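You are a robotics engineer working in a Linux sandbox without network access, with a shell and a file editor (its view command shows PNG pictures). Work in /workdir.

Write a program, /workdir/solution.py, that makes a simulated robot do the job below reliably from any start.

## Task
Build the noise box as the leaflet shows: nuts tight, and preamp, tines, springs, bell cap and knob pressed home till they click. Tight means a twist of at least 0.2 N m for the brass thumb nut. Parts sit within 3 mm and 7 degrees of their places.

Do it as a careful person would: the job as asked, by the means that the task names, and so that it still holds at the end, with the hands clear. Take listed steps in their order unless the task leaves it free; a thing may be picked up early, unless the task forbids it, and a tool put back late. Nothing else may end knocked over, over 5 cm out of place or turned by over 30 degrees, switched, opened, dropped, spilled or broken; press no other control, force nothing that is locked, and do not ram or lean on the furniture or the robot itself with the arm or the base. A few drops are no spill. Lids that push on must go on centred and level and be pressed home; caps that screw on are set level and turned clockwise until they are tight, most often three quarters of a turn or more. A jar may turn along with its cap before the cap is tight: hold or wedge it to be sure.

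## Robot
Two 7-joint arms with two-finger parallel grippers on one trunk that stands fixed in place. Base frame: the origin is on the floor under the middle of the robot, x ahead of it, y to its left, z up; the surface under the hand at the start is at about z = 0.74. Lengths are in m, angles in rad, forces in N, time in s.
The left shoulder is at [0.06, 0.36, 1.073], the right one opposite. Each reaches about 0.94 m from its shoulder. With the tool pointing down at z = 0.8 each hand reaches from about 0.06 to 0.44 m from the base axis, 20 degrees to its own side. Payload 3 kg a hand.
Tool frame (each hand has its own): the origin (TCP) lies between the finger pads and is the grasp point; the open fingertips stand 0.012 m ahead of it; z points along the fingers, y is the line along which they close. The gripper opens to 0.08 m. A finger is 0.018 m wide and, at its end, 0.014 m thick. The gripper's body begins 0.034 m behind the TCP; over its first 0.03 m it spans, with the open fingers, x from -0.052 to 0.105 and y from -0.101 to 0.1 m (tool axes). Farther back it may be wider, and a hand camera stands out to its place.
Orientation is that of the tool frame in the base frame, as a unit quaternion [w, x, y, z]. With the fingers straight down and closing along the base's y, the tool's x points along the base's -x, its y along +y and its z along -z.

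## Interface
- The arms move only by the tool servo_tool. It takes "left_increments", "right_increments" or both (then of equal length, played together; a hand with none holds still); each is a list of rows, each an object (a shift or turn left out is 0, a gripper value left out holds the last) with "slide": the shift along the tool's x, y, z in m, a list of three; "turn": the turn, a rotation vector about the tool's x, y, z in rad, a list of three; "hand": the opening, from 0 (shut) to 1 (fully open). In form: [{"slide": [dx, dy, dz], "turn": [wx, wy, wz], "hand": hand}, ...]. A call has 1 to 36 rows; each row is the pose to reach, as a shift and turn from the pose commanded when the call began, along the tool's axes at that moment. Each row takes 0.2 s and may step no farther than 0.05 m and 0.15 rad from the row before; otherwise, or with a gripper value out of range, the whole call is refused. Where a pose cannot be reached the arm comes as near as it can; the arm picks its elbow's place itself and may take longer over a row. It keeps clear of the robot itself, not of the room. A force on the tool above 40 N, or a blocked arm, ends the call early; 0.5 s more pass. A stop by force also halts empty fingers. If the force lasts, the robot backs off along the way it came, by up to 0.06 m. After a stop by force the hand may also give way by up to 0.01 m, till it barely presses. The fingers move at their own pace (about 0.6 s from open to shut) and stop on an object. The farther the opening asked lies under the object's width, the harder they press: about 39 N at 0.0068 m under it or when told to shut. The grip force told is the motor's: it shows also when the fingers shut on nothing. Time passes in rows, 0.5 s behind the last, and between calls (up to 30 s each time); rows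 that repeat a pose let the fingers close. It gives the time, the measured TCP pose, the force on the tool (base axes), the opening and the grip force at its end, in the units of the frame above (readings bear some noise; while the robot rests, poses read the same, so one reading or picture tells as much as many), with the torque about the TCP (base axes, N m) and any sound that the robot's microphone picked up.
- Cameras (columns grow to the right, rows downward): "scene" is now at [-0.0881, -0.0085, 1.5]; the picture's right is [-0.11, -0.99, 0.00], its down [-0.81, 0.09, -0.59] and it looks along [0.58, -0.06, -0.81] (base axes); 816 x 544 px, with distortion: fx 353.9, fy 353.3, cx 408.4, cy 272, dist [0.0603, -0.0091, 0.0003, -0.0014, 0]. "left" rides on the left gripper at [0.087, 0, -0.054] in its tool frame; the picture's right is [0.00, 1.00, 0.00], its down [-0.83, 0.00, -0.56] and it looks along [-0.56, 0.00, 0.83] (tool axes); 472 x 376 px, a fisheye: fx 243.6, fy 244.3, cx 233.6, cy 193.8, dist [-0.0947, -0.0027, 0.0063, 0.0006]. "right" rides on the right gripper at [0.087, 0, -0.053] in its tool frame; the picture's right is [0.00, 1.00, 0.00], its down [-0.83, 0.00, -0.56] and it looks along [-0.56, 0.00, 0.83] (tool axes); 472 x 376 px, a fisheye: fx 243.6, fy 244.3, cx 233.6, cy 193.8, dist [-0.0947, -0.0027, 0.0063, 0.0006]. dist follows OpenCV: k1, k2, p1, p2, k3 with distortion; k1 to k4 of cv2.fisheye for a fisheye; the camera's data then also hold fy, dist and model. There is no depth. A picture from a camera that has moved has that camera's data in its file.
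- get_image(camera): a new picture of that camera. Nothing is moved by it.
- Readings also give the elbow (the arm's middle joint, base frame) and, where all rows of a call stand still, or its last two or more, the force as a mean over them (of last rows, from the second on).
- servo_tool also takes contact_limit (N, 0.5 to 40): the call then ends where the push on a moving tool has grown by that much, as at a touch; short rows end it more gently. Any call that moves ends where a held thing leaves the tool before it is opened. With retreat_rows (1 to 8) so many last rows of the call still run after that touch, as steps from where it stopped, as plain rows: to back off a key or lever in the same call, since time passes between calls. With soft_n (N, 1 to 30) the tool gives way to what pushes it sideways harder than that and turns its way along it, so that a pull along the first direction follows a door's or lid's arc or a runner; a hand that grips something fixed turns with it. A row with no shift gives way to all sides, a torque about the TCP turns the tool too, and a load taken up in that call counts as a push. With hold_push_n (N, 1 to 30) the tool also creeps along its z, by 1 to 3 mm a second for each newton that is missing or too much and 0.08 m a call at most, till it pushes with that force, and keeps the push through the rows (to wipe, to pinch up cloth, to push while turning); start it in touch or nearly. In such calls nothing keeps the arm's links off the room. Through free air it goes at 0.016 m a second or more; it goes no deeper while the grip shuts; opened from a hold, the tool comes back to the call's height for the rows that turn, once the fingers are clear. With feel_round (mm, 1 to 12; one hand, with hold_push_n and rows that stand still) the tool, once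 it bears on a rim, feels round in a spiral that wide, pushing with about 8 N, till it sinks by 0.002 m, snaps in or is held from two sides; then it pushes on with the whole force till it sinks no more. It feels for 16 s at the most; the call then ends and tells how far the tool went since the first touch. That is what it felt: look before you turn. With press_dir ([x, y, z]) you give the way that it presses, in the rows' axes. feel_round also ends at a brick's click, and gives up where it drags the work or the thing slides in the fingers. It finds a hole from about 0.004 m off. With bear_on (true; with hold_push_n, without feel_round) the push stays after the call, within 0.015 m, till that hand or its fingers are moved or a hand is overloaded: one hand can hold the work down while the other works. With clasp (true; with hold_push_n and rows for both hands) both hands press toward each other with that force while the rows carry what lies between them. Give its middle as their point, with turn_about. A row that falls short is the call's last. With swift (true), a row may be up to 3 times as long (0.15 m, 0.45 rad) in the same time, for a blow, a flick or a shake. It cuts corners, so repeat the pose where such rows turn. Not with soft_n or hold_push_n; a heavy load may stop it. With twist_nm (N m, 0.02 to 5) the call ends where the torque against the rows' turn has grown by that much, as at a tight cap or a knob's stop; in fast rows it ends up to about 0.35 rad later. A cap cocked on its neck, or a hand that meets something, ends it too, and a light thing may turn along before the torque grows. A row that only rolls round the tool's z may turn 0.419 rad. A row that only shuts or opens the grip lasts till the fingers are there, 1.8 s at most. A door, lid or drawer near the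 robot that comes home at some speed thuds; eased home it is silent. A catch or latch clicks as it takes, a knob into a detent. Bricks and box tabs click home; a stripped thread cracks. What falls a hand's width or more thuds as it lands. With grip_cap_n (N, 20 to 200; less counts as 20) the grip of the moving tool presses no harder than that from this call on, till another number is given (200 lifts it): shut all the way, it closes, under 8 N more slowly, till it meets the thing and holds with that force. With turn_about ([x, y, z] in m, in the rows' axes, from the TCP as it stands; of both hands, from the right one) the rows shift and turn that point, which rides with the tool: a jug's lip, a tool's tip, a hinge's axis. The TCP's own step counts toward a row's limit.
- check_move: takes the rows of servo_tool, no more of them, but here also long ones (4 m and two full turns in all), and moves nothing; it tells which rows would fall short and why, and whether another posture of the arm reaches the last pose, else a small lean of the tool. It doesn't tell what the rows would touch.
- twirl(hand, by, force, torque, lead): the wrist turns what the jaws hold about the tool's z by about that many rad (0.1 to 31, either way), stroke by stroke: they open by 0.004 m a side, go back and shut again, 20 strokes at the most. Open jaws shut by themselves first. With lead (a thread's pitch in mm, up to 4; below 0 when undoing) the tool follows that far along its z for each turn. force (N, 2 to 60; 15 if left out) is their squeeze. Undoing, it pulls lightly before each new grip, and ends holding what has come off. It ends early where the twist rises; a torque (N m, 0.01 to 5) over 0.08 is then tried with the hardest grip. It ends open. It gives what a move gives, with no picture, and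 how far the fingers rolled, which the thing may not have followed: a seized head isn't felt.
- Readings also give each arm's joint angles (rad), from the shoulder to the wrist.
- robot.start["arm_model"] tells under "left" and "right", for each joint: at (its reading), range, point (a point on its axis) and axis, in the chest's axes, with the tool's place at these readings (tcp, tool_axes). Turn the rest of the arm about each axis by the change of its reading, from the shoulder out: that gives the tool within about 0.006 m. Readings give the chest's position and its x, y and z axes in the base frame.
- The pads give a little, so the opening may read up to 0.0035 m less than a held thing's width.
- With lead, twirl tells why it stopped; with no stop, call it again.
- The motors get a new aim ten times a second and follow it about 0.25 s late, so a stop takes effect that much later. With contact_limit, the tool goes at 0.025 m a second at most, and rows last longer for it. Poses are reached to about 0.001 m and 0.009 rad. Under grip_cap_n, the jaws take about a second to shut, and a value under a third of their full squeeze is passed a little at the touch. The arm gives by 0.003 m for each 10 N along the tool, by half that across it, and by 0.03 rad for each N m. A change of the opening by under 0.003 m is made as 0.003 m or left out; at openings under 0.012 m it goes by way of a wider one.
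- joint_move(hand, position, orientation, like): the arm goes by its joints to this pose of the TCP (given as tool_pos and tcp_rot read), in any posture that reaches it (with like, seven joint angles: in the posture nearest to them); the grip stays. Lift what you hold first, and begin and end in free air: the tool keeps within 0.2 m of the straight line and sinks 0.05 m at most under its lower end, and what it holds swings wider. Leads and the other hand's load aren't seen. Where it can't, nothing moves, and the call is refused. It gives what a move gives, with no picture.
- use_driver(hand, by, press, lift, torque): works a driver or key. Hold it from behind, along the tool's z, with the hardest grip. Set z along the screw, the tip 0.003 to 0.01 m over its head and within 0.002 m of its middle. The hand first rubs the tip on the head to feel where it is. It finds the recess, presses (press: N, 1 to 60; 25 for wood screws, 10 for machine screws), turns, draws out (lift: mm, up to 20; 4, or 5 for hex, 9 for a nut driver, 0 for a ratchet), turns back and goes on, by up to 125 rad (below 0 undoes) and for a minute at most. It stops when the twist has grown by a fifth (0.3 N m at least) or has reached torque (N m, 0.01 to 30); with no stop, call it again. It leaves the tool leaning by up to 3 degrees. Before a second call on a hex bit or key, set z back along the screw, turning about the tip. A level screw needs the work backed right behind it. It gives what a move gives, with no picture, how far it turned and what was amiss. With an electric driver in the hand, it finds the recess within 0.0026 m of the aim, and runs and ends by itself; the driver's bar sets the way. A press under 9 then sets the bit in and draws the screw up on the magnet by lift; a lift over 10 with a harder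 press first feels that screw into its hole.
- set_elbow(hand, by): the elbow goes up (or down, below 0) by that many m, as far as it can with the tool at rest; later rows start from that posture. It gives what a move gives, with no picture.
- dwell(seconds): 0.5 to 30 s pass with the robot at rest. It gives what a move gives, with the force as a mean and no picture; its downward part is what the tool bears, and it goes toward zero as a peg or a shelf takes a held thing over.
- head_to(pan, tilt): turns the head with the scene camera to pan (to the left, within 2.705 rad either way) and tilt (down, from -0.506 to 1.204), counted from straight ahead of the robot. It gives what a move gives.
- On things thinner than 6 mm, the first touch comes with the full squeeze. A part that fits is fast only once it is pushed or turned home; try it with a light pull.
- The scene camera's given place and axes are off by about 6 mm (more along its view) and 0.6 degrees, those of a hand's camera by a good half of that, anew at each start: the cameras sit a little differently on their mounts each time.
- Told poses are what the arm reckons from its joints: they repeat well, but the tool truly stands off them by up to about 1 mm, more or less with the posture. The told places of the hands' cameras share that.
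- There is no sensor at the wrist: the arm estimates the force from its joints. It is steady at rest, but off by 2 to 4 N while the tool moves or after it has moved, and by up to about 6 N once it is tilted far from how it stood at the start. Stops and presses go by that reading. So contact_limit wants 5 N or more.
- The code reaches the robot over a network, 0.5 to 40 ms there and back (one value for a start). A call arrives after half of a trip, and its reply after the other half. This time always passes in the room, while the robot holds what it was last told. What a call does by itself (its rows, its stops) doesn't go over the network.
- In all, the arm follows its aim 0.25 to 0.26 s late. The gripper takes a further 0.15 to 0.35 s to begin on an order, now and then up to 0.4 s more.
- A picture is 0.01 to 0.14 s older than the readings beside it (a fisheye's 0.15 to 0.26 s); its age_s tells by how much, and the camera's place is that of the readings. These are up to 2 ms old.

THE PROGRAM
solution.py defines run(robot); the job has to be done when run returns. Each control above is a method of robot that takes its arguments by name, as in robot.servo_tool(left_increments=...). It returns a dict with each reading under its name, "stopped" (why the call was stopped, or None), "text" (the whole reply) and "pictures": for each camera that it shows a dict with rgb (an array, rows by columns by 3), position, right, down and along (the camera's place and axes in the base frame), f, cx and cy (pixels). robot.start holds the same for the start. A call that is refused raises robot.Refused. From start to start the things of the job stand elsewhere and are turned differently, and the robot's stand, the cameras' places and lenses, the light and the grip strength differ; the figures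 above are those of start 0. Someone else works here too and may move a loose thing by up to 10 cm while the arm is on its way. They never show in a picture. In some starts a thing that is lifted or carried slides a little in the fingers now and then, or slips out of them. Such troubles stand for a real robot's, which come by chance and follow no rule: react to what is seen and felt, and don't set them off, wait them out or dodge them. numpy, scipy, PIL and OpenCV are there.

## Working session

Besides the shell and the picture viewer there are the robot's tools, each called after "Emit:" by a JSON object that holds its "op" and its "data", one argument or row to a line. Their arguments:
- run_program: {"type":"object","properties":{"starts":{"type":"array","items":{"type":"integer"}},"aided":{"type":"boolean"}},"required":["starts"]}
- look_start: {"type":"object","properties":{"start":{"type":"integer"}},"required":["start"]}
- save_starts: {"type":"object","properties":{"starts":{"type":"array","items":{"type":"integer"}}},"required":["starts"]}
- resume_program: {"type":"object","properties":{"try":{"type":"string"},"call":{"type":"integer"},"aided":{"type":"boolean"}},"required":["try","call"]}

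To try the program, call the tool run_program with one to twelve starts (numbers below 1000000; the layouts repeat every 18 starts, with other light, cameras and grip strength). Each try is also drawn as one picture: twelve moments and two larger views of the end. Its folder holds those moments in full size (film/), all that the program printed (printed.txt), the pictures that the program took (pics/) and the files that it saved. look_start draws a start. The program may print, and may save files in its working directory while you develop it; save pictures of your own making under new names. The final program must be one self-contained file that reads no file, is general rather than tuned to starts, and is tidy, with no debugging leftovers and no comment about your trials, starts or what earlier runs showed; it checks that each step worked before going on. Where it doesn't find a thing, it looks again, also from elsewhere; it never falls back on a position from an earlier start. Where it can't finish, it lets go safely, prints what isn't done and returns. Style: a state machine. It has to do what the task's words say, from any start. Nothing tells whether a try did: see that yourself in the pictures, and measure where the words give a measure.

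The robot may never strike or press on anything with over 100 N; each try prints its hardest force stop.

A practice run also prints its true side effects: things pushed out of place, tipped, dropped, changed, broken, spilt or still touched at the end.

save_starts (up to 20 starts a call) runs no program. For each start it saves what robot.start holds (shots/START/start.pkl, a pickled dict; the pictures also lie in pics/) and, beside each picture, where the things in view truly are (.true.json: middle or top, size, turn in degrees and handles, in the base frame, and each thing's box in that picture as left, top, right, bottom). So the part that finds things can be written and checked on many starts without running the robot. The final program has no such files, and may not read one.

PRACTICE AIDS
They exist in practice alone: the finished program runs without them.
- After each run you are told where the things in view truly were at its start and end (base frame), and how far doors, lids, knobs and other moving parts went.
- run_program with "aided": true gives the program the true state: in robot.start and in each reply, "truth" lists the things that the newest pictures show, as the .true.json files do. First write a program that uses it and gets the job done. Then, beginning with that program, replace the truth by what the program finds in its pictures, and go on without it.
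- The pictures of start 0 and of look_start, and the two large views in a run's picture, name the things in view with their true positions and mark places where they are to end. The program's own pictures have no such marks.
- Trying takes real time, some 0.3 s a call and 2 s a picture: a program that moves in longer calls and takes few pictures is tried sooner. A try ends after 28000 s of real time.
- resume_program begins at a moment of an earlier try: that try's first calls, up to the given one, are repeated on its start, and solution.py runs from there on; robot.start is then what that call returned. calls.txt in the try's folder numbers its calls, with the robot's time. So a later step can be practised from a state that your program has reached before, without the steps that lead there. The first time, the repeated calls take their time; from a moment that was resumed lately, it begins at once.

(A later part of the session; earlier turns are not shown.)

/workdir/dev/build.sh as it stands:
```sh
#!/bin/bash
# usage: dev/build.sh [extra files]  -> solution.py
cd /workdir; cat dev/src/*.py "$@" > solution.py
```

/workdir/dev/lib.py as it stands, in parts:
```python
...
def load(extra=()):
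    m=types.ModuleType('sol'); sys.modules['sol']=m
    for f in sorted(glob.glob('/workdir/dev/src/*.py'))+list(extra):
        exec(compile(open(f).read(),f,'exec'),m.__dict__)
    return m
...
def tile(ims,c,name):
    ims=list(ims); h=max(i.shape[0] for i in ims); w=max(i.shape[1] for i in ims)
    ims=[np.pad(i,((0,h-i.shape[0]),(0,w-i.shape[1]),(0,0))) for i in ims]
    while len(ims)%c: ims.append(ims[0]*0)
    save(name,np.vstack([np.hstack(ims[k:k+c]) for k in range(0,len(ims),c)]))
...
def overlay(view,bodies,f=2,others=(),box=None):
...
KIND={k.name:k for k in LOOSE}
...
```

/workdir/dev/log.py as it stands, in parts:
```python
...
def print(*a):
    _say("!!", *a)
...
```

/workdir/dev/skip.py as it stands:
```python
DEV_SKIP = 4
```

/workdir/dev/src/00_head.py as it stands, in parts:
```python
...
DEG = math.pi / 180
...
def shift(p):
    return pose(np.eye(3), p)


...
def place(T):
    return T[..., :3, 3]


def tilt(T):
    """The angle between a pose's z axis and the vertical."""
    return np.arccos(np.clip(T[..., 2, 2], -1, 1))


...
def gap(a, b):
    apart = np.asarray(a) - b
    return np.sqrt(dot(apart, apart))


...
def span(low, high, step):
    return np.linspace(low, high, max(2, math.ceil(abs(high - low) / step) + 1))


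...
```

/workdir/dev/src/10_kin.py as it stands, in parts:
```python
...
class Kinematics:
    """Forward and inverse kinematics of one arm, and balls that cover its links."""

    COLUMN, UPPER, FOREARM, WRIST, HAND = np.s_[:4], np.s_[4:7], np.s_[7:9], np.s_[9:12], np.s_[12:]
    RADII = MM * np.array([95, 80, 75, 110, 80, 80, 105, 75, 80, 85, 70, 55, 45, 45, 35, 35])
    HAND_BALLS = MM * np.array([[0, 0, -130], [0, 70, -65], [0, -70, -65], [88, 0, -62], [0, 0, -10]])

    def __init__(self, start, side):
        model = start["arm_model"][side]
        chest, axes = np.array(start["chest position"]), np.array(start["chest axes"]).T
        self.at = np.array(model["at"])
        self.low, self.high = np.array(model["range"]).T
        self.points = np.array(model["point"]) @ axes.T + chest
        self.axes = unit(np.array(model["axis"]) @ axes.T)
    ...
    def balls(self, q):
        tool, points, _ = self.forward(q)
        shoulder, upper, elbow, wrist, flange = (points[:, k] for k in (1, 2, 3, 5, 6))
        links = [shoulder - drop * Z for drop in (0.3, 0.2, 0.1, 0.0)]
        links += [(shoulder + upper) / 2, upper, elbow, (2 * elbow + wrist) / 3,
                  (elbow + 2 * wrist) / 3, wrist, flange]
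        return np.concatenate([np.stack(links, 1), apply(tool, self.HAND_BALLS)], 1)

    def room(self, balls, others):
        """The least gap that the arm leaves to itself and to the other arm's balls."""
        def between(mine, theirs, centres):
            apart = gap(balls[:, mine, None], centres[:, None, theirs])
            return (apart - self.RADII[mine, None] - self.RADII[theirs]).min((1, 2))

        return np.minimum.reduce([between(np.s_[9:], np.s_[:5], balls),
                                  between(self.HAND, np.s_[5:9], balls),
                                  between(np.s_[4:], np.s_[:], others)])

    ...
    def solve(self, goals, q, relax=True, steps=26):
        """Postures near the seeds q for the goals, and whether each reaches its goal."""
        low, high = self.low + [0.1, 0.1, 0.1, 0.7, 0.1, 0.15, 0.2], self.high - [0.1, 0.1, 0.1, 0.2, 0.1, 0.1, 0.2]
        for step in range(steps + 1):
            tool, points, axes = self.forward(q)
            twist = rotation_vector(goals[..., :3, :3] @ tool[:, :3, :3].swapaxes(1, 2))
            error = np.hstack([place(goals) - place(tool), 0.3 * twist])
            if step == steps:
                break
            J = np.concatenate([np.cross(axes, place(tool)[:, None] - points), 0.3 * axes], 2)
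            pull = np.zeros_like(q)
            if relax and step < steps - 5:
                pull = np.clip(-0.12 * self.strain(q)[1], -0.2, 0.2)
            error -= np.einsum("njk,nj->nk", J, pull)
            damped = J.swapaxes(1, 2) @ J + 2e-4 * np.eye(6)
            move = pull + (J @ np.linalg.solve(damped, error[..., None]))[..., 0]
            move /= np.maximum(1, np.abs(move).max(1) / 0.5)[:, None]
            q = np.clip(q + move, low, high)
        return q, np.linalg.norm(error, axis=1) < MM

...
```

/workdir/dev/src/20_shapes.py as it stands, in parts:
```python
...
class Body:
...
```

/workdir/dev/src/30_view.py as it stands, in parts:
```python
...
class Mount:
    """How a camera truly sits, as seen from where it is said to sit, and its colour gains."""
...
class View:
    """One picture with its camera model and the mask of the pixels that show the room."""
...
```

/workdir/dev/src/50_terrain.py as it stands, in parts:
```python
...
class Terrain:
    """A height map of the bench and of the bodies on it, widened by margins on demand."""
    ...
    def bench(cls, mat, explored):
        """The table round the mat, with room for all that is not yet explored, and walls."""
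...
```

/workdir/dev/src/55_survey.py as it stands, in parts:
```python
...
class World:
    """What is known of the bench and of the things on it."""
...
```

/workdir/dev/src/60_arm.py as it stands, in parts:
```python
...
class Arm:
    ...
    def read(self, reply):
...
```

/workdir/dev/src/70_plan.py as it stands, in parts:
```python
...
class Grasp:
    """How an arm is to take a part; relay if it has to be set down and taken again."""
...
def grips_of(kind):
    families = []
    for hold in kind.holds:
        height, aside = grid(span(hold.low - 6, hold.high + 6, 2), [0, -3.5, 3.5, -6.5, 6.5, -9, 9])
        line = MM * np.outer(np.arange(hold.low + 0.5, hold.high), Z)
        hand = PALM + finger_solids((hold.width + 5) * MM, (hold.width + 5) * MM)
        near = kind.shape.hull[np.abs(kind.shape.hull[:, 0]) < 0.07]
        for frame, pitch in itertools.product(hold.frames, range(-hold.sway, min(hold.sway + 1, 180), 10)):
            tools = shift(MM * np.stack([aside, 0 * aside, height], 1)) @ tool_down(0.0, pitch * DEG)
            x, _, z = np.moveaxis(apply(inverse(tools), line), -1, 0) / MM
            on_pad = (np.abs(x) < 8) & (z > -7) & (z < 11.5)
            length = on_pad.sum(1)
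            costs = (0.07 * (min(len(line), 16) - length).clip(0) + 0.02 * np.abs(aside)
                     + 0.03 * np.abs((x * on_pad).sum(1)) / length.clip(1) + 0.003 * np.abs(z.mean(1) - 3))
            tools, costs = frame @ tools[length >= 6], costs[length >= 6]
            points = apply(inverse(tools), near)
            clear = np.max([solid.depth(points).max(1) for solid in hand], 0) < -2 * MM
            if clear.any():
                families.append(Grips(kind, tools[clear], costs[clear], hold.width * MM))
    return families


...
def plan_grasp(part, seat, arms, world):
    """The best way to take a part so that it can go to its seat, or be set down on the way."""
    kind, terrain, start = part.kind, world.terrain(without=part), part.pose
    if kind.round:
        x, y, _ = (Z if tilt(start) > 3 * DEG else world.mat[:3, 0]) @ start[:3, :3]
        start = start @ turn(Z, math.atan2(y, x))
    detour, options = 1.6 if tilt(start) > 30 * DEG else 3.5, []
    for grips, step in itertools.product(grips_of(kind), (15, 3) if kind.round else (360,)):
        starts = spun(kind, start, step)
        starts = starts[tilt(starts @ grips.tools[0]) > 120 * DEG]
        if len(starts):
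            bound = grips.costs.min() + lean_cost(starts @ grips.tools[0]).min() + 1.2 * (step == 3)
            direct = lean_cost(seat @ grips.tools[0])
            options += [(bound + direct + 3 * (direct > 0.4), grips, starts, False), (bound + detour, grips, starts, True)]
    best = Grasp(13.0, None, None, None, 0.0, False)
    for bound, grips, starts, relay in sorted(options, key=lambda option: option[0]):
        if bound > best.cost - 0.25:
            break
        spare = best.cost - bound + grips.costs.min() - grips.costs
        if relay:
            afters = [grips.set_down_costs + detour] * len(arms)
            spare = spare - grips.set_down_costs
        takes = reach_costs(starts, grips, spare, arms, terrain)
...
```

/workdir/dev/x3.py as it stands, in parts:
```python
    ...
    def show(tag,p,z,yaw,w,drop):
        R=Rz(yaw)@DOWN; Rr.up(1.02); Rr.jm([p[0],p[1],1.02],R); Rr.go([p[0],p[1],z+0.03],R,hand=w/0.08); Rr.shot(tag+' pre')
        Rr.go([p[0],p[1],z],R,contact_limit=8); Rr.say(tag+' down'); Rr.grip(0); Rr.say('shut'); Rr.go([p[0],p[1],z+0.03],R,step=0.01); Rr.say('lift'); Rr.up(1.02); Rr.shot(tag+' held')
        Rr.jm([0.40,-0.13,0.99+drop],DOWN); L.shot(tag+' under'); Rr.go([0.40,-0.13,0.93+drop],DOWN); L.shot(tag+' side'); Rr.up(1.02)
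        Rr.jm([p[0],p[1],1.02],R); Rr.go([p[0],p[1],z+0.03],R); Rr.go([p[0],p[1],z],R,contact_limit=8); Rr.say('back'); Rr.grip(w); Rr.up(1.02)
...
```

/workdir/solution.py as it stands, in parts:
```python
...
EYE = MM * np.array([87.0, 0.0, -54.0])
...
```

```bash
cd /workdir/dev; export OMP_NUM_THREADS=1 OPENBLAS_NUM_THREADS=1; cat > ed.py <<'E'
def sub(f,a,b,n=1):
    f='/workdir/dev/src/'+[x for x in __import__('os').listdir('/workdir/dev/src') if x.startswith(f)][0]
    s=open(f).read(); assert s.count(a)>=1,(f,a); open(f,'w').write(s.replace(a,b,n))
def between(f,a,b,new):
    f='/workdir/dev/src/'+[x for x in __import__('os').listdir('/workdir/dev/src') if x.startswith(f)][0]
    s=open(f).read(); i=s.index(a); j=s.index(b,i) if b else len(s); open(f,'w').write(s[:i]+new+s[j:])
E
python3 - <<'E'
from ed import *
sub('10','''    COLUMN, UPPER, FOREARM, WRIST, HAND = np.s_[:4], np.s_[4:7], np.s_[7:9], np.s_[9:12], np.s_[12:]
''','')
sub('10','85, 70, 55, 45','85, 65, 60, 45')
sub('10','np.array([[0, 0, -130],','np.array([[0, 0, -205], [0, 0, -120],')
sub('10','shoulder, upper, elbow, wrist, flange = (points[:, k] for k in (1, 2, 3, 5, 6))','shoulder, upper, elbow, wrist = (points[:, k] for k in (1, 2, 3, 5))')
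sub('10','wrist, flange]','wrist]')
sub('10','between(self.HAND,','between(np.s_[12:],')
sub('10','[0.1, 0.1, 0.1, 0.7, 0.1','[0.1, 0.1, 0.1, 0.55, 0.1')
sub('70','1.6 if tilt(start) > 30 * DEG else 3.5','2.2 if tilt(start) > 30 * DEG else 7.0')
sub('70','Grasp(13.0,','Grasp(14.0,')
sub('70','span(hold.low - 6, hold.high + 6, 2)','span(hold.low - 8, hold.high + 8, 2)')
E
(python3 t_plan.py 109 112 > /tmp/o1 2>&1 &  python3 t_plan.py 108 114 > /tmp/o2 2>&1; wait); cat /tmp/o1 /tmp/o2
```

```text
109 37s bat r1.6(t0 l0/0)[5s]|pre r0.7[6s]|puc r0.3|sou r0.3|nut r0.9sr4.9|nut r0.5sr0.8|nut r1.5(t21 l11/10)sr4.9|nut r1.7(t53 l43/10)sr4.9|spr r0.1|spr r0.1|spr r6.1(t91 l1/90)relay0.2|tin r0.1|tin r0.1|tin r0.2|tin r0.2|tin r0.3|tin r0.2|bel r1.7(t0 l20/20)|kno r3.8(t92 l12/80)relay0.7|cap r1.8(t0 l20/20)
112 17s bat r1.3(t0 l0/0)|pre r0.9|puc r0.7|sou r0.4|nut r0.3sr4.9|nut r1.8(t0 l0/0)sr0.8|nut NONE t0 [ 0.82 -0.24  0.75]sr4.9|nut r0.4sr4.9|spr r0.2|spr r0.1|spr r5.5(t91 l1/90)relay0.2|tin r0.1|tin r0.1|tin r0.1|tin r0.2|tin r0.3|tin r0.2|bel r1.5(t0 l20/20)|kno r1.2(t0 l20/20)|cap r1.5(t18 l12/30)
108 37s bat r1.0[5s]|pre l0.8[6s]|puc r0.3|sou r0.5|nut r0.7sr4.9|nut l0.4sl1.7|nut l0.7sl4.9|nut l0.3sr4.9|spr r0.1|spr r0.2|spr NONE t91 [ 0.63 -0.25  0.75]|tin r0.1|tin r0.1|tin r0.1|tin r0.2|tin r0.3|tin r0.2|bel l1.8(t0 l20/20)|kno r1.6(t0 l10/10)|cap l2.7(t0 l20/20)
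114 14s bat r1.8(t43 l33/10)|pre r0.8|puc r0.3|sou l0.4|nut l0.6sl4.9|nut r0.5sl1.7|nut l0.3sr4.9|nut r1.2(t0 l0/0)sl4.9|spr r0.2|spr r0.1|spr -|tin r0.1|tin r0.1|tin r0.2|tin r0.1|tin r0.3|tin r0.2|bel r1.7(t0 l20/20)|kno NONE t75 [ 0.64 -0.04  0.76]|cap r3.9(t95 l15/80)relay0.4
```

```bash
cd /workdir; dev/build.sh dev/log.py dev/skip.py
```

```text
(no output)
```

Emit:
{"op": "run_program", "data": {
  "starts": [181,189,193,194],
  "aided": true
}}

```text
start 181: the program ran to its end; ended at 662 s after 502 calls; force stops 0; side effects: none; picture: runs/015_start181/film.png
truly, at the start (base frame, m): teal microphone puck middle [0.444, -0.166, 0.761], turned 106.0 degrees; block battery middle [0.541, 0.089, 0.757], turned -6.0 degrees; soundboard middle [0.65, 0.078, 0.778], turned -91.0 degrees; copper bell middle [0.452, -0.43, 0.758], turned -37.0 degrees; green preamp block middle [0.428, -0.036, 0.758], turned -59.0 degrees; brass thumb nut middle [0.466, 0.196, 0.756], turned 162.0 degrees; brass thumb nut middle [0.791, -0.118, 0.747], turned 35.0 degrees; brass thumb nut middle [0.418, 0.071, 0.752], turned -163.0 degrees; brass thumb nut middle [0.754, -0.355, 0.749], turned -159.0 degrees; coil spring middle [0.72, -0.633, 0.749], turned 101.0 degrees; coil spring middle [0.615, -0.433, 0.778], turned -89.0 degrees; coil spring middle [0.615, -0.491, 0.778], turned -89.0 degrees; red tine middle [0.697, -0.48, 0.809], turned -95.0 degrees; orange tine middle [0.697, -0.36, 0.804], turned -92.0 degrees; yellow tine middle [0.697, -0.56, 0.799], turned -89.0 degrees; green tine middle [0.697, -0.4, 0.794], turned -94.0 degrees
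truly, at the end (base frame, m): teal microphone puck middle [0.639, -0.19, 0.771], turned 94.0 degrees; block battery middle [0.645, -0.249, 0.767], turned -89.0 degrees; soundboard middle [0.484, -0.159, 0.77], turned -90.0 degrees; copper bell middle [0.452, -0.43, 0.758], turned -37.0 degrees; green preamp block middle [0.63, -0.132, 0.769], turned -90.0 degrees; brass thumb nut middle [0.466, 0.196, 0.756], turned 162.0 degrees; brass thumb nut middle [0.791, -0.118, 0.747], turned 35.0 degrees; brass thumb nut middle [0.418, 0.071, 0.751], turned -163.0 degrees; brass thumb nut middle [0.755, -0.355, 0.749], turned -159.0 degrees; coil spring middle [0.72, -0.633, 0.749], turned 101.0 degrees; coil spring middle [0.615, -0.433, 0.778], turned -89.0 degrees; coil spring middle [0.615, -0.491, 0.778], turned -89.0 degrees; red tine middle [0.697, -0.48, 0.809], turned -95.0 degrees; orange tine middle [0.697, -0.36, 0.804], turned -92.0 degrees; yellow tine middle [0.697, -0.56, 0.799], turned -89.0 degrees; green tine middle [0.697, -0.4, 0.794], turned -94.0 degrees
left 17 skipped None troubles 0sur 0sur 0sur 0sur 0sur 0sur 0sur 0sur 0sur 0sur 0sur 0sur 1ins 3ali 3ali 3ali 3ali 3ali 3ali 3ali 3ali 3ali 3ali 3ali 3ali 3ali 3ali 3ali cpu 111 mem 216

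start 189: the program ran to its end; ended at 415 s after 305 calls; force stops 0; side effects: none; picture: runs/015_start189/film.png
truly, at the start (base frame, m): teal microphone puck middle [0.501, 0.286, 0.761], turned -164.0 degrees; block battery middle [0.518, 0.223, 0.757], turned 98.0 degrees; soundboard middle [0.682, 0.251, 0.778], turned 155.0 degrees; copper bell middle [0.417, -0.005, 0.756], turned 145.0 degrees; green preamp block middle [0.412, 0.265, 0.755], turned -124.0 degrees; brass thumb nut middle [0.408, 0.214, 0.747], turned -2.0 degrees; brass thumb nut middle [0.437, 0.127, 0.756], turned -38.0 degrees; brass thumb nut middle [0.407, 0.055, 0.747], turned -89.0 degrees; brass thumb nut middle [0.411, -0.224, 0.752], turned -93.0 degrees; coil spring middle [0.778, -0.501, 0.75], turned 74.0 degrees; coil spring middle [0.615, -0.333, 0.778], turned -89.0 degrees; coil spring middle [0.615, -0.391, 0.778], turned -89.0 degrees; red tine middle [0.697, -0.38, 0.809], turned -95.0 degrees; orange tine middle [0.697, -0.26, 0.804], turned -92.0 degrees; yellow tine middle [0.697, -0.46, 0.799], turned -89.0 degrees; green tine middle [0.697, -0.3, 0.794], turned -94.0 degrees
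truly, at the end (base frame, m): teal microphone puck middle [0.638, -0.089, 0.771], turned 106.0 degrees; block battery middle [0.645, -0.148, 0.767], turned -89.0 degrees; soundboard middle [0.486, -0.294, 0.803], turned -180.0 degrees; copper bell middle [0.417, -0.005, 0.756], turned 145.0 degrees; green preamp block middle [0.629, -0.032, 0.769], turned -89.0 degrees; brass thumb nut middle [0.408, 0.214, 0.747], turned -2.0 degrees; brass thumb nut middle [0.437, 0.127, 0.756], turned -38.0 degrees; brass thumb nut middle [0.407, 0.055, 0.747], turned -89.0 degrees; brass thumb nut middle [0.41, -0.224, 0.753], turned -84.0 degrees; coil spring middle [0.778, -0.501, 0.75], turned 74.0 degrees; coil spring middle [0.615, -0.391, 0.778], turned -89.0 degrees; red tine middle [0.697, -0.38, 0.809], turned -95.0 degrees; orange tine middle [0.697, -0.26, 0.804], turned -92.0 degrees; yellow tine middle [0.697, -0.46, 0.799], turned -89.0 degrees; green tine middle [0.697, -0.3, 0.794], turned -94.0 degrees; blue tine middle [0.697, -0.42, 0.789], turned -85.0 degrees
left 17 skipped None troubles 0sur 0sur 0sur 3ali 3ali 3ali 3ali 3ali 3ali 3ali 3ali 3ali 3ali 3ali 3ali 3ali 3ali 3ali cpu 78 mem 216

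start 193: the program ran to its end; ended at 341 s after 253 calls; force stops 1, the hardest at 40 N; side effects: nb deck is still touched; picture: runs/015_start193/film.png
truly, at the start (base frame, m): teal microphone puck middle [0.435, 0.076, 0.761], turned -122.0 degrees; block battery middle [0.539, 0.2, 0.757], turned -29.0 degrees; soundboard middle [0.65, 0.128, 0.778], turned -91.0 degrees; copper bell middle [0.409, -0.387, 0.754], turned -114.0 degrees; green preamp block middle [0.539, 0.086, 0.758], turned -45.0 degrees; brass thumb nut middle [0.442, -0.226, 0.756], turned 31.0 degrees; brass thumb nut middle [0.436, 0.013, 0.756], turned -76.0 degrees; brass thumb nut middle [0.449, 0.132, 0.756], turned -104.0 degrees; brass thumb nut middle [0.398, -0.294, 0.747], turned 29.0 degrees; coil spring middle [0.614, -0.513, 0.759], turned 172.0 degrees; coil spring middle [0.615, -0.383, 0.778], turned -89.0 degrees; coil spring middle [0.615, -0.441, 0.778], turned -89.0 degrees; red tine middle [0.697, -0.43, 0.809], turned -95.0 degrees; orange tine middle [0.697, -0.31, 0.804], turned -92.0 degrees; yellow tine middle [0.697, -0.51, 0.799], turned -89.0 degrees; green tine middle [0.697, -0.35, 0.794], turned -94.0 degrees
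truly, at the end (base frame, m): teal microphone puck middle [0.638, -0.139, 0.771], turned -158.0 degrees; block battery middle [0.645, -0.2, 0.768], turned -89.0 degrees; soundboard middle [0.416, -0.504, 1.344], turned -149.0 degrees; copper bell middle [0.409, -0.387, 0.754], turned -114.0 degrees; green preamp block middle [0.629, -0.082, 0.769], turned -89.0 degrees; brass thumb nut middle [0.442, -0.226, 0.756], turned 31.0 degrees; brass thumb nut middle [0.436, 0.013, 0.756], turned -76.0 degrees; brass thumb nut middle [0.449, 0.132, 0.756], turned -104.0 degrees; brass thumb nut middle [0.398, -0.294, 0.747], turned 29.0 degrees; coil spring middle [0.614, -0.511, 0.758], turned 89.0 degrees; coil spring middle [0.615, -0.383, 0.778], turned -89.0 degrees; coil spring middle [0.615, -0.441, 0.778], turned -89.0 degrees; red tine middle [0.697, -0.43, 0.809], turned -95.0 degrees; orange tine middle [0.697, -0.31, 0.804], turned -92.0 degrees; yellow tine middle [0.697, -0.51, 0.799], turned -89.0 degrees; green tine middle [0.697, -0.35, 0.794], turned -94.0 degrees
left 17 skipped None troubles 3ali 3ali 3ali 3ali 3ali 3ali 3ali 3ali 3ali 3ali 3ali 3ali 3ali 3ali 3ali 3set cpu 78 mem 216

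start 194: the program ran to its end; ended at 364 s after 272 calls; force stops 0; side effects: none; picture: runs/015_start194/film.png
truly, at the start (base frame, m): teal microphone puck middle [0.396, 0.302, 0.761], turned -81.0 degrees; block battery middle [0.332, 0.01, 0.757], turned -174.0 degrees; soundboard middle [0.545, 0.247, 0.778], turned 107.0 degrees; copper bell middle [0.344, -0.369, 0.758], turned 47.0 degrees; green preamp block middle [0.394, 0.245, 0.758], turned -172.0 degrees; brass thumb nut middle [0.379, 0.153, 0.756], turned 119.0 degrees; brass thumb nut middle [0.677, -0.204, 0.747], turned -121.0 degrees; brass thumb nut middle [0.453, -0.356, 0.756], turned 176.0 degrees; brass thumb nut middle [0.72, -0.361, 0.747], turned -63.0 degrees; coil spring middle [0.678, -0.48, 0.749], turned -76.0 degrees; coil spring middle [0.515, -0.333, 0.778], turned -89.0 degrees; coil spring middle [0.515, -0.391, 0.778], turned -89.0 degrees; red tine middle [0.597, -0.38, 0.809], turned -95.0 degrees; orange tine middle [0.597, -0.26, 0.804], turned -92.0 degrees; yellow tine middle [0.597, -0.46, 0.799], turned -89.0 degrees; green tine middle [0.597, -0.3, 0.794], turned -94.0 degrees
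truly, at the end (base frame, m): teal microphone puck middle [0.538, -0.09, 0.771], turned -87.0 degrees; block battery middle [0.545, -0.149, 0.767], turned -90.0 degrees; soundboard middle [0.367, -0.236, 0.794], turned -150.0 degrees; copper bell middle [0.344, -0.369, 0.758], turned 47.0 degrees; green preamp block middle [0.529, -0.032, 0.769], turned -89.0 degrees; brass thumb nut middle [0.379, 0.153, 0.756], turned 119.0 degrees; brass thumb nut middle [0.677, -0.204, 0.747], turned -121.0 degrees; brass thumb nut middle [0.453, -0.356, 0.756], turned 176.0 degrees; brass thumb nut middle [0.72, -0.361, 0.747], turned -63.0 degrees; coil spring middle [0.678, -0.48, 0.749], turned -76.0 degrees; coil spring middle [0.515, -0.333, 0.778], turned -89.0 degrees; coil spring middle [0.515, -0.391, 0.778], turned -89.0 degrees; red tine middle [0.597, -0.38, 0.809], turned -95.0 degrees; orange tine middle [0.597, -0.26, 0.804], turned -92.0 degrees; yellow tine middle [0.597, -0.46, 0.799], turned -89.0 degrees; green tine middle [0.597, -0.3, 0.794], turned -94.0 degrees
left 17 skipped None troubles 3ali 3ali 3ali 3ali 3ali 3ali 3ali 3ali 3ali 3ali 3ali 3ali 3ali 3ali 3ali cpu 73 mem 218
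```

```bash
cd /workdir/runs; grep -v seen 015_start194/log.txt | head -95 | cut -c1-170; grep -h "calib\|!!" 015_start181/log.txt 015_start189/log.txt | grep -v align | cut -c1-150
```

```text
   0      0   SURVEY
  43     52     calib 0.74 (529.2,-90.6,749.0) (-0.4,1.6,9.9,0.3,-0.0,-0.0) 8
  84    102     calib 0.78 (529.6,-89.3,749.1) (0.1,0.8,-1.0,-0.2,-0.0,-0.2) 8
  84    102     missing []
  84    102 == 0 battery
  84    102   LOCATE
  91    141     locate battery(-100,-152,8)t0 m1.99 err(0.4,0.0,0.5) t0/0 v [87, 91]
  91    141   PICK
  91    141     grasp left c1.0 w49 lean 0/0 at(0,-0,21) 
  95    150     refine (0.71) d(0.3,-0.9,0.0) r(-0.0,0.0,0.1) 
  99    155   CARRY
 102    160   ALIGN
 104    161     track (0.66) d(-0.7,-0.6,0.0) r(-0.0,0.0,-0.1) 
 104    161     in hand (0.21,0.45) d(2.4,-0.7,-4.1) r(1.3,-2.0,-1.0) err(2.9,-0.1,-2.1) t2/5
 107    163     track (0.66) d(0.2,0.1,0.0) r(-0.0,0.0,-0.0) 
 107    163     in hand (0.69,0.78) d(-0.0,0.1,0.3) r(0.5,-0.0,-1.0) err(2.6,-0.0,-2.1) t1/4
 107    163   INSERT
 110    167      . servo_tool left {'contact_limit': 7} z0.7876 F(-1,2,-1) o47.4 stopped in row 6 (left hand): the force on the tool changed by as much  
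 110    167     lower (np.float64(0.010684112474247384),)  left 3.5 off(0.1,-0.8) 
 112    168     track (0.58) d(-0.2,-0.1,0.0) r(0.0,0.0,0.0) 
 112    168     in hand (0.62,0.77) d(-0.4,-0.1,-1.2) r(0.4,0.4,-0.2) err(1.7,-0.4,-1.5) t1/3
 113    169   INSERT
 116    172      . servo_tool left {'contact_limit': 7} z0.7868 F(1,1,0) o47.4 stopped in row 6 (left hand): the force on the tool changed by as much  
 116    172     lower (np.float64(0.01091118450347239),)  left 3.0 off(0.9,-0.7) 
 117    180      . servo_tool left {'hold_push_n': 10, 'feel_round': 2.5} z0.7820 F(-1,0,2) o47.4 stopped in row 6 (left hand): it sank and bears again, or is held from  
 117    180     press (10,) {'feel_round': 2.5} left -1.7 off(3.8,-0.3) 
 119    182   VERIFY
 121    184     track (0.73) d(-0.1,-0.4,-0.0) r(-0.0,0.0,0.0) 
 121    184     refine (0.83) d(0.3,0.3,0.1) r(-0.2,0.4,-0.5) 
 121    184 == 1 preamp
 121    184   LOCATE
 129    195     locate preamp(-334,-91,10)t0 m2.04 err(-0.5,-0.2,0.7) t0/0 v [125, 129]
 129    195   PICK
 129    195     grasp right c0.8 w30 lean 0/0 at(0,0,21) 
 133    204     refine (0.84) d(-0.1,1.3,0.0) r(0.0,0.0,0.0) 
 137    209   CARRY
 140    214   ALIGN
 142    215     track (0.61) d(0.9,0.8,0.1) r(-0.0,0.0,0.0) 
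 142    215     in hand (0.62,0.73) d(-0.1,0.2,0.4) r(-0.1,0.0,-0.0) err(-1.2,0.6,0.5) t0/0
 142    215   INSERT
 145    219      . servo_tool right {'contact_limit': 7} z0.7816 F(-2,-0,-1) o29.1 stopped in row 6 (right hand): the force on the tool changed by as muc  
 145    219     lower (np.float64(0.011289620863960344),)  left 1.6 off(0.2,0.5) 
 146    221      . servo_tool right {'hold_push_n': 22} z0.7803 F(-9,-6,22) o29.1  snap 
 147    222     press (22,)  left 0.4 off(-0.2,0.2) CLICK
 149    225   VERIFY
 149    225 == 2 microphone puck
 149    225   LOCATE
 155    233     locate microphone puck(-393,-89,12)t0 m1.92 err(-0.6,0.9,-0.4) t0/0 v [152, 155]
 155    233   PICK
 155    233     grasp right c0.3 w36 lean 0/0 at(-0,0,21) 
 159    238     refine (0.62) d(0.1,0.7,-0.0) r(-0.0,0.0,0.0) 
 163    244   CARRY
 166    248   ALIGN
 168    249     track (0.66) d(-0.1,0.3,0.0) r(-0.0,-0.0,-0.1) 
 168    249     in hand (0.52,0.55) d(-0.4,0.3,1.6) r(-0.1,0.1,0.0) err(-0.3,2.0,0.8) t0/0
 168    249   INSERT
 171    253      . servo_tool right {'contact_limit': 7} z0.7793 F(1,-1,0) o34.9 stopped in row 6 (right hand): the force on the tool changed by as muc  
 171    253     lower (np.float64(0.011170139477639226),)  left 0.4 off(0.3,0.3) 
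 173    256   VERIFY
 175    256     track (0.77) d(0.0,-0.0,-0.0) r(-0.0,-0.0,0.1) 
 175    256     refine (0.74) d(0.2,0.1,-1.0) r(-1.8,0.9,0.0) 
 175    256 == 3 soundboard
 175    256   LOCATE
 182    267     locate soundboard(-336,60,30)t3 m2.18 err(-0.6,-0.4,1.1) t3/3 v [178, 182]
 182    267   PICK
 182    267     grasp left c0.8 w18 lean 7/10 at(0,10,16) 
 186    277     refine (0.82) d(-0.6,-0.6,-0.1) r(0.1,-0.1,0.0) 
 190    283   CARRY
 193    288   ALIGN
 195    289     track (0.00) d(0.0,0.0,0.0) r(0.0,0.0,0.0) 
 195    289 !! soundboard, align: the box is not where it was
 195    289   RECOVER
 196    291   CARRY
 198    293   ALIGN
 200    294     track (0.00) d(0.0,0.0,0.0) r(0.0,0.0,0.0) 
 200    294 !! soundboard, align: the box is not where it was
 200    294   RECOVER
 201    295   CARRY
 203    297   ALIGN
 205    298     track (0.00) d(0.0,0.0,0.0) r(0.0,0.0,0.0) 
 205    298 !! soundboard, align: the box is not where it was
 205    298   RECOVER
 206    300   CARRY
 208    302   ALIGN
 210    303     track (0.00) d(0.0,0.0,0.0) r(0.0,0.0,0.0) 
 210    303 !! soundboard, align: the box is not where it was
 210    303   RECOVER
 211    304   CARRY
 213    306   ALIGN
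 215    307     track (0.00) d(0.0,0.0,0.0) r(0.0,0.0,0.0) 
 215    307 !! soundboard, align: the box is not where it was
 215    307   RECOVER
 216    309   CARRY
 218    311   ALIGN
 220    312     track (0.00) d(0.0,0.0,0.0) r(0.0,0.0,0.0) 
  16     18 !! battery, survey: the case is not in sight
  31     39 !! battery, survey: the case is not in sight
  46     60 !! battery, survey: the case is not in sight
  61     80 !! battery, survey: the case is not in sight
  76     99 !! battery, survey: the case is not in sight
  91    120 !! battery, survey: the case is not in sight
 106    140 !! battery, survey: the case is not in sight
 121    161 !! battery, survey: the case is not in sight
 136    181 !! battery, survey: the case seems to be turned round
 151    202 !! battery, survey: the case is not in sight
 166    223 !! battery, survey: the case is not in sight
 181    244 !! battery, survey: the case seems to be turned round
 212    282     calib 0.79 (630.0,-189.6,748.6) (2.7,2.5,-7.1,-0.2,0.0,-0.0) 6
 253    332     calib 0.70 (630.2,-190.6,748.7) (2.1,-1.7,-0.9,-0.1,0.1,0.0) 8
 343    475 !! preamp, insert: it does not go in
 502    662 !! Not done: soundboard, thumb nut, thumb nut, thumb nut, thumb nut, spring, spring, spring, red tine, orange tine, yellow tine, green tin
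  16     18 !! battery, survey: the case is not in sight
  31     36 !! battery, survey: the case seems to be turned round
  46     56 !! battery, survey: the case seems to be turned round
  84    103     calib 0.75 (630.2,-89.3,748.7) (2.2,1.9,-7.4,-0.1,0.5,0.2) 7
 126    155     calib 0.72 (631.0,-89.7,748.8) (2.8,-1.9,2.4,0.3,-0.1,-0.1) 8
 305    415 !! Not done: soundboard, thumb nut, thumb nut, thumb nut, thumb nut, spring, spring, spring, red tine, orange tine, yellow tine, green tin
```

```bash
cd /workdir/dev; export OMP_NUM_THREADS=1 OPENBLAS_NUM_THREADS=1; cat >> lib.py <<'E'
import json
class Try:
    def __init__(s,name):
        s.dir=glob.glob(f'/workdir/runs/*{name}')[-1] if not os.path.isdir(f'/workdir/runs/{name}') else f'/workdir/runs/{name}'
        s.dir=sorted(glob.glob(f'/workdir/runs/*{name}'))[-1]; d=pickle.load(open(s.dir+'/snap.pkl','rb')); s.snaps={x['n']:x for x in d['snaps']}; s.clutter=d['clutter'] or []; s.start=d['start']
        s.M={k:Mount() for k in ('left','right')}; last=d['snaps'][-1]['world']
        for k in s.M: s.M[k].offset=last['mounts'][k]; s.M[k].gain=last['gains'][k]
    def view(s,n):
        x=s.snaps[n]; f=sorted(glob.glob(f"{s.dir}/pics/*_{x['side']}.png"),key=lambda f:abs(int(os.path.basename(f).split('_')[0])-n))[0]
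        p=json.load(open(f[:-3]+'json')); p['rgb']=cv2.imread(f)[...,::-1]; s.M[x['side']].gain=x['world']['gains'][x['side']]; v=View(p,s.M[x['side']],x['tool'],x['opening']); v.n=n; return v
    def world(s,n):
        d=s.snaps[n]['world']; W=World(d['mat']); W.bench=Terrain.bench(d['mat'],d['leaflet'] is not None); W.clutter=list(s.clutter) if d['leaflet'] is not None else []
        if d['case'] is not None: W.case=Body(CASE.shape,d['case'],CASE)
        if d['leaflet'] is not None: W.leaflet=Body(LEAFLET,d['leaflet'])
        W.loose=[Body(KIND[k].shape,T,KIND[k]) for k,T in d['loose']]; W.fitted=[Body(KIND[k].shape,T,KIND[k]) for k,T in d['fitted']]; return W
    def held(s,n):
        x=s.snaps[n]; k=JOBS[x['job']].kind
        return None if x['held'] is None else Body(k.shape,x['tool']@x['held'],k)
    def draw(s,n,f=1.3,box=None):
        W=s.world(n); h=s.held(n); B=W.bodies+[h]*(h is not None); im=np.ascontiguousarray(overlay(s.view(n),B,f,B,box)); cv2.putText(im,str(n),(3,14),0,.5,(255,255,0)); return im
E
cat > show.py <<'E'
# show.py cols zoom run:n,n,n ...   (zoom z>2: crop round the held/current part)
from lib import *
ims=[]; c,f=int(sys.argv[1]),float(sys.argv[2])
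for a in sys.argv[3:]:
    r,ns=a.split(':'); t=Try(r)
    for n in map(int,ns.split(',')):
        n=min(t.snaps,key=lambda k:abs(k-n)); x=t.snaps[n]; h=t.held(n)
        ims.append(t.draw(n,f,None if f<=2 else ((h or Body(JOBS[x['job']].kind.shape,x['part'])).centre,220)))
tile(ims,c,'a.png')
E
python3 show.py 3 1.3 194:104,107,112,142,168,195
```

```text
(no output)
```

View /workdir/tmp/a.png

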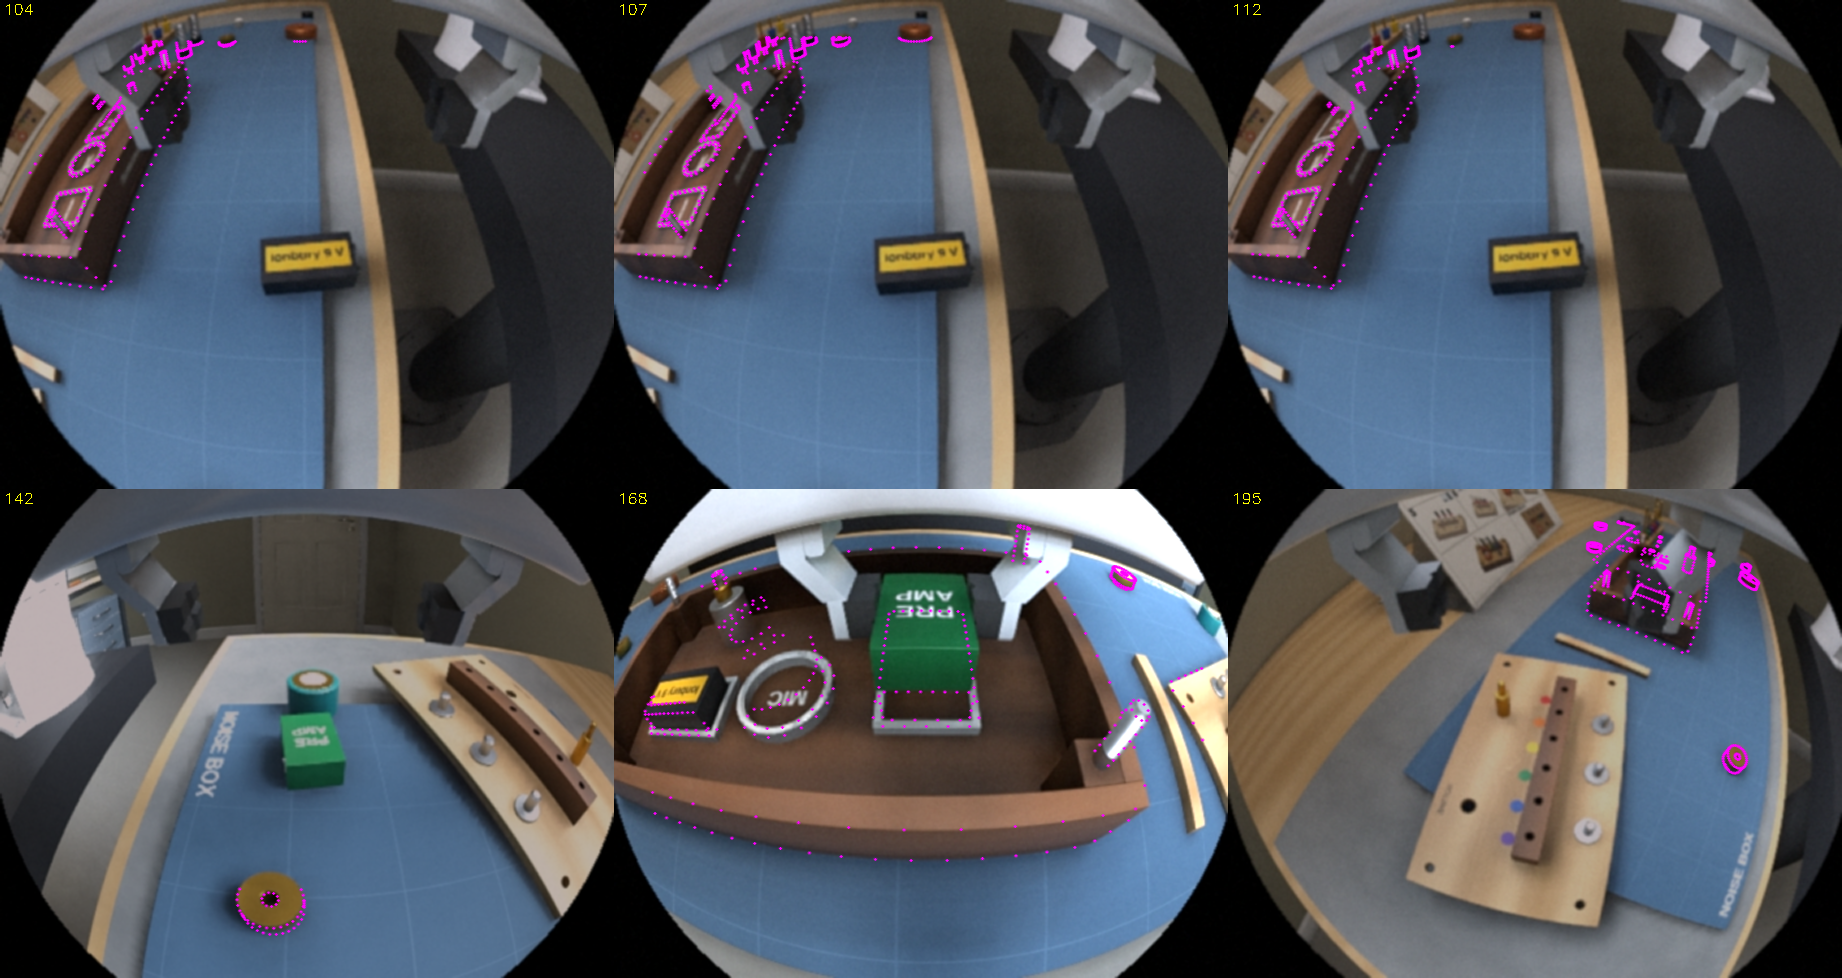

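```bash
cd /workdir/runs/015_start194; ls pics | grep png | tr '\n' ' '; python3 - <<'E'
import pickle; d=pickle.load(open('snap.pkl','rb')); print([(x['n'],x['side'][0]) for x in d['snaps']])
E
sed -n 100,108p calls.txt
```

```text
000_left.png 000_right.png 000_scene.png 005_left.png 008_left.png 012_left.png 015_left.png 019_left.png 023_left.png 026_left.png 032_left.png 039_left.png 042_left.png 047_left.png 052_left.png 057_right.png 061_right.png 064_right.png 068_right.png 071_right.png 075_right.png 078_right.png 082_right.png 086_right.png 090_right.png 096_right.png 101_right.png 105_right.png 110_left.png 115_left.png 125_left.png 128_left.png 134_left.png 144_left.png 148_left.png 153_right.png 158_right.png 168_right.png 179_right.png 182_right.png 187_right.png 196_right.png 204_right.png 207_right.png 212_left.png 216_left.png 226_left.png 232_left.png 237_left.png 242_left.png 247_left.png 253_left.png 258_left.png 263_left.png 268_left.png 274_left.png 279_left.png 284_left.png 289_left.png 295_left.png 300_left.png [(4, 'l'), (7, 'l'), (10, 'l'), (13, 'l'), (16, 'l'), (19, 'l'), (22, 'l'), (27, 'l'), (32, 'l'), (35, 'l'), (39, 'l'), (43, 'l'), (47, 'r'), (50, 'r'), (53, 'r'), (56, 'r'), (59, 'r'), (62, 'r'), (65, 'r'), (68, 'r'), (71, 'r'), (75, 'r'), (80, 'r'), (84, 'r'), (87, 'r'), (91, 'l'), (95, 'l'), (104, 'l'), (107, 'l'), (112, 'l'), (121, 'l'), (125, 'l'), (129, 'r'), (133, 'r'), (142, 'r'), (152, 'r'), (155, 'r'), (159, 'r'), (168, 'r'), (175, 'r'), (178, 'r'), (182, 'l'), (186, 'l'), (195, 'l'), (200, 'l'), (205, 'l'), (210, 'l'), (215, 'l'), (220, 'l'), (225, 'l'), (230, 'l'), (235, 'l'), (240, 'l'), (245, 'l'), (250, 'l'), (255, 'l'), (260, 'l'), (265, 'l')]
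100 156.1 s servo_tool
101 159.1 s joint_move
102 160.0 s servo_tool
103 161.0 s dwell
104 161.0 s get_image
105 162.0 s servo_tool
106 163.0 s dwell
107 163.0 s get_image
108 164.5 s servo_tool
```

```bash
cd /workdir/dev; export OMP_NUM_THREADS=1 OPENBLAS_NUM_THREADS=1; python3 - <<'E'
s=open('lib.py').read()
s=s.replace('''        for k in s.M: s.M[k].offset=last''','''        F=sorted((f for f in glob.glob(s.dir+'/pics/*.png') if not f.endswith('scene.png') and '/000_' not in f),key=lambda f:int(os.path.basename(f).split('_')[0])); s.files={}; i=0
        for n,x in s.snaps.items():
            j=next((j for j in range(i,min(i+6,len(F))) if gap(json.load(open(F[j][:-3]+'json'))['position'],place(x['tool']@shift(EYE)))<0.0035),None)
            if j is not None: s.files[n]=F[j]; i=j+1
        for k in s.M: s.M[k].offset=last''')
s=s.replace('''f=sorted(glob.glob(f"{s.dir}/pics/*_{x['side']}.png"),key=lambda f:abs(int(os.path.basename(f).split('_')[0])-n))[0]''','f=s.files[n]')
open('lib.py','w').write(s)
E
python3 -c "
from lib import *
t=Try('194'); print(len(t.snaps),len(t.files))"; python3 show.py 3 1.3 194:104,107,112,142,168,195
```

```text
58 58
```

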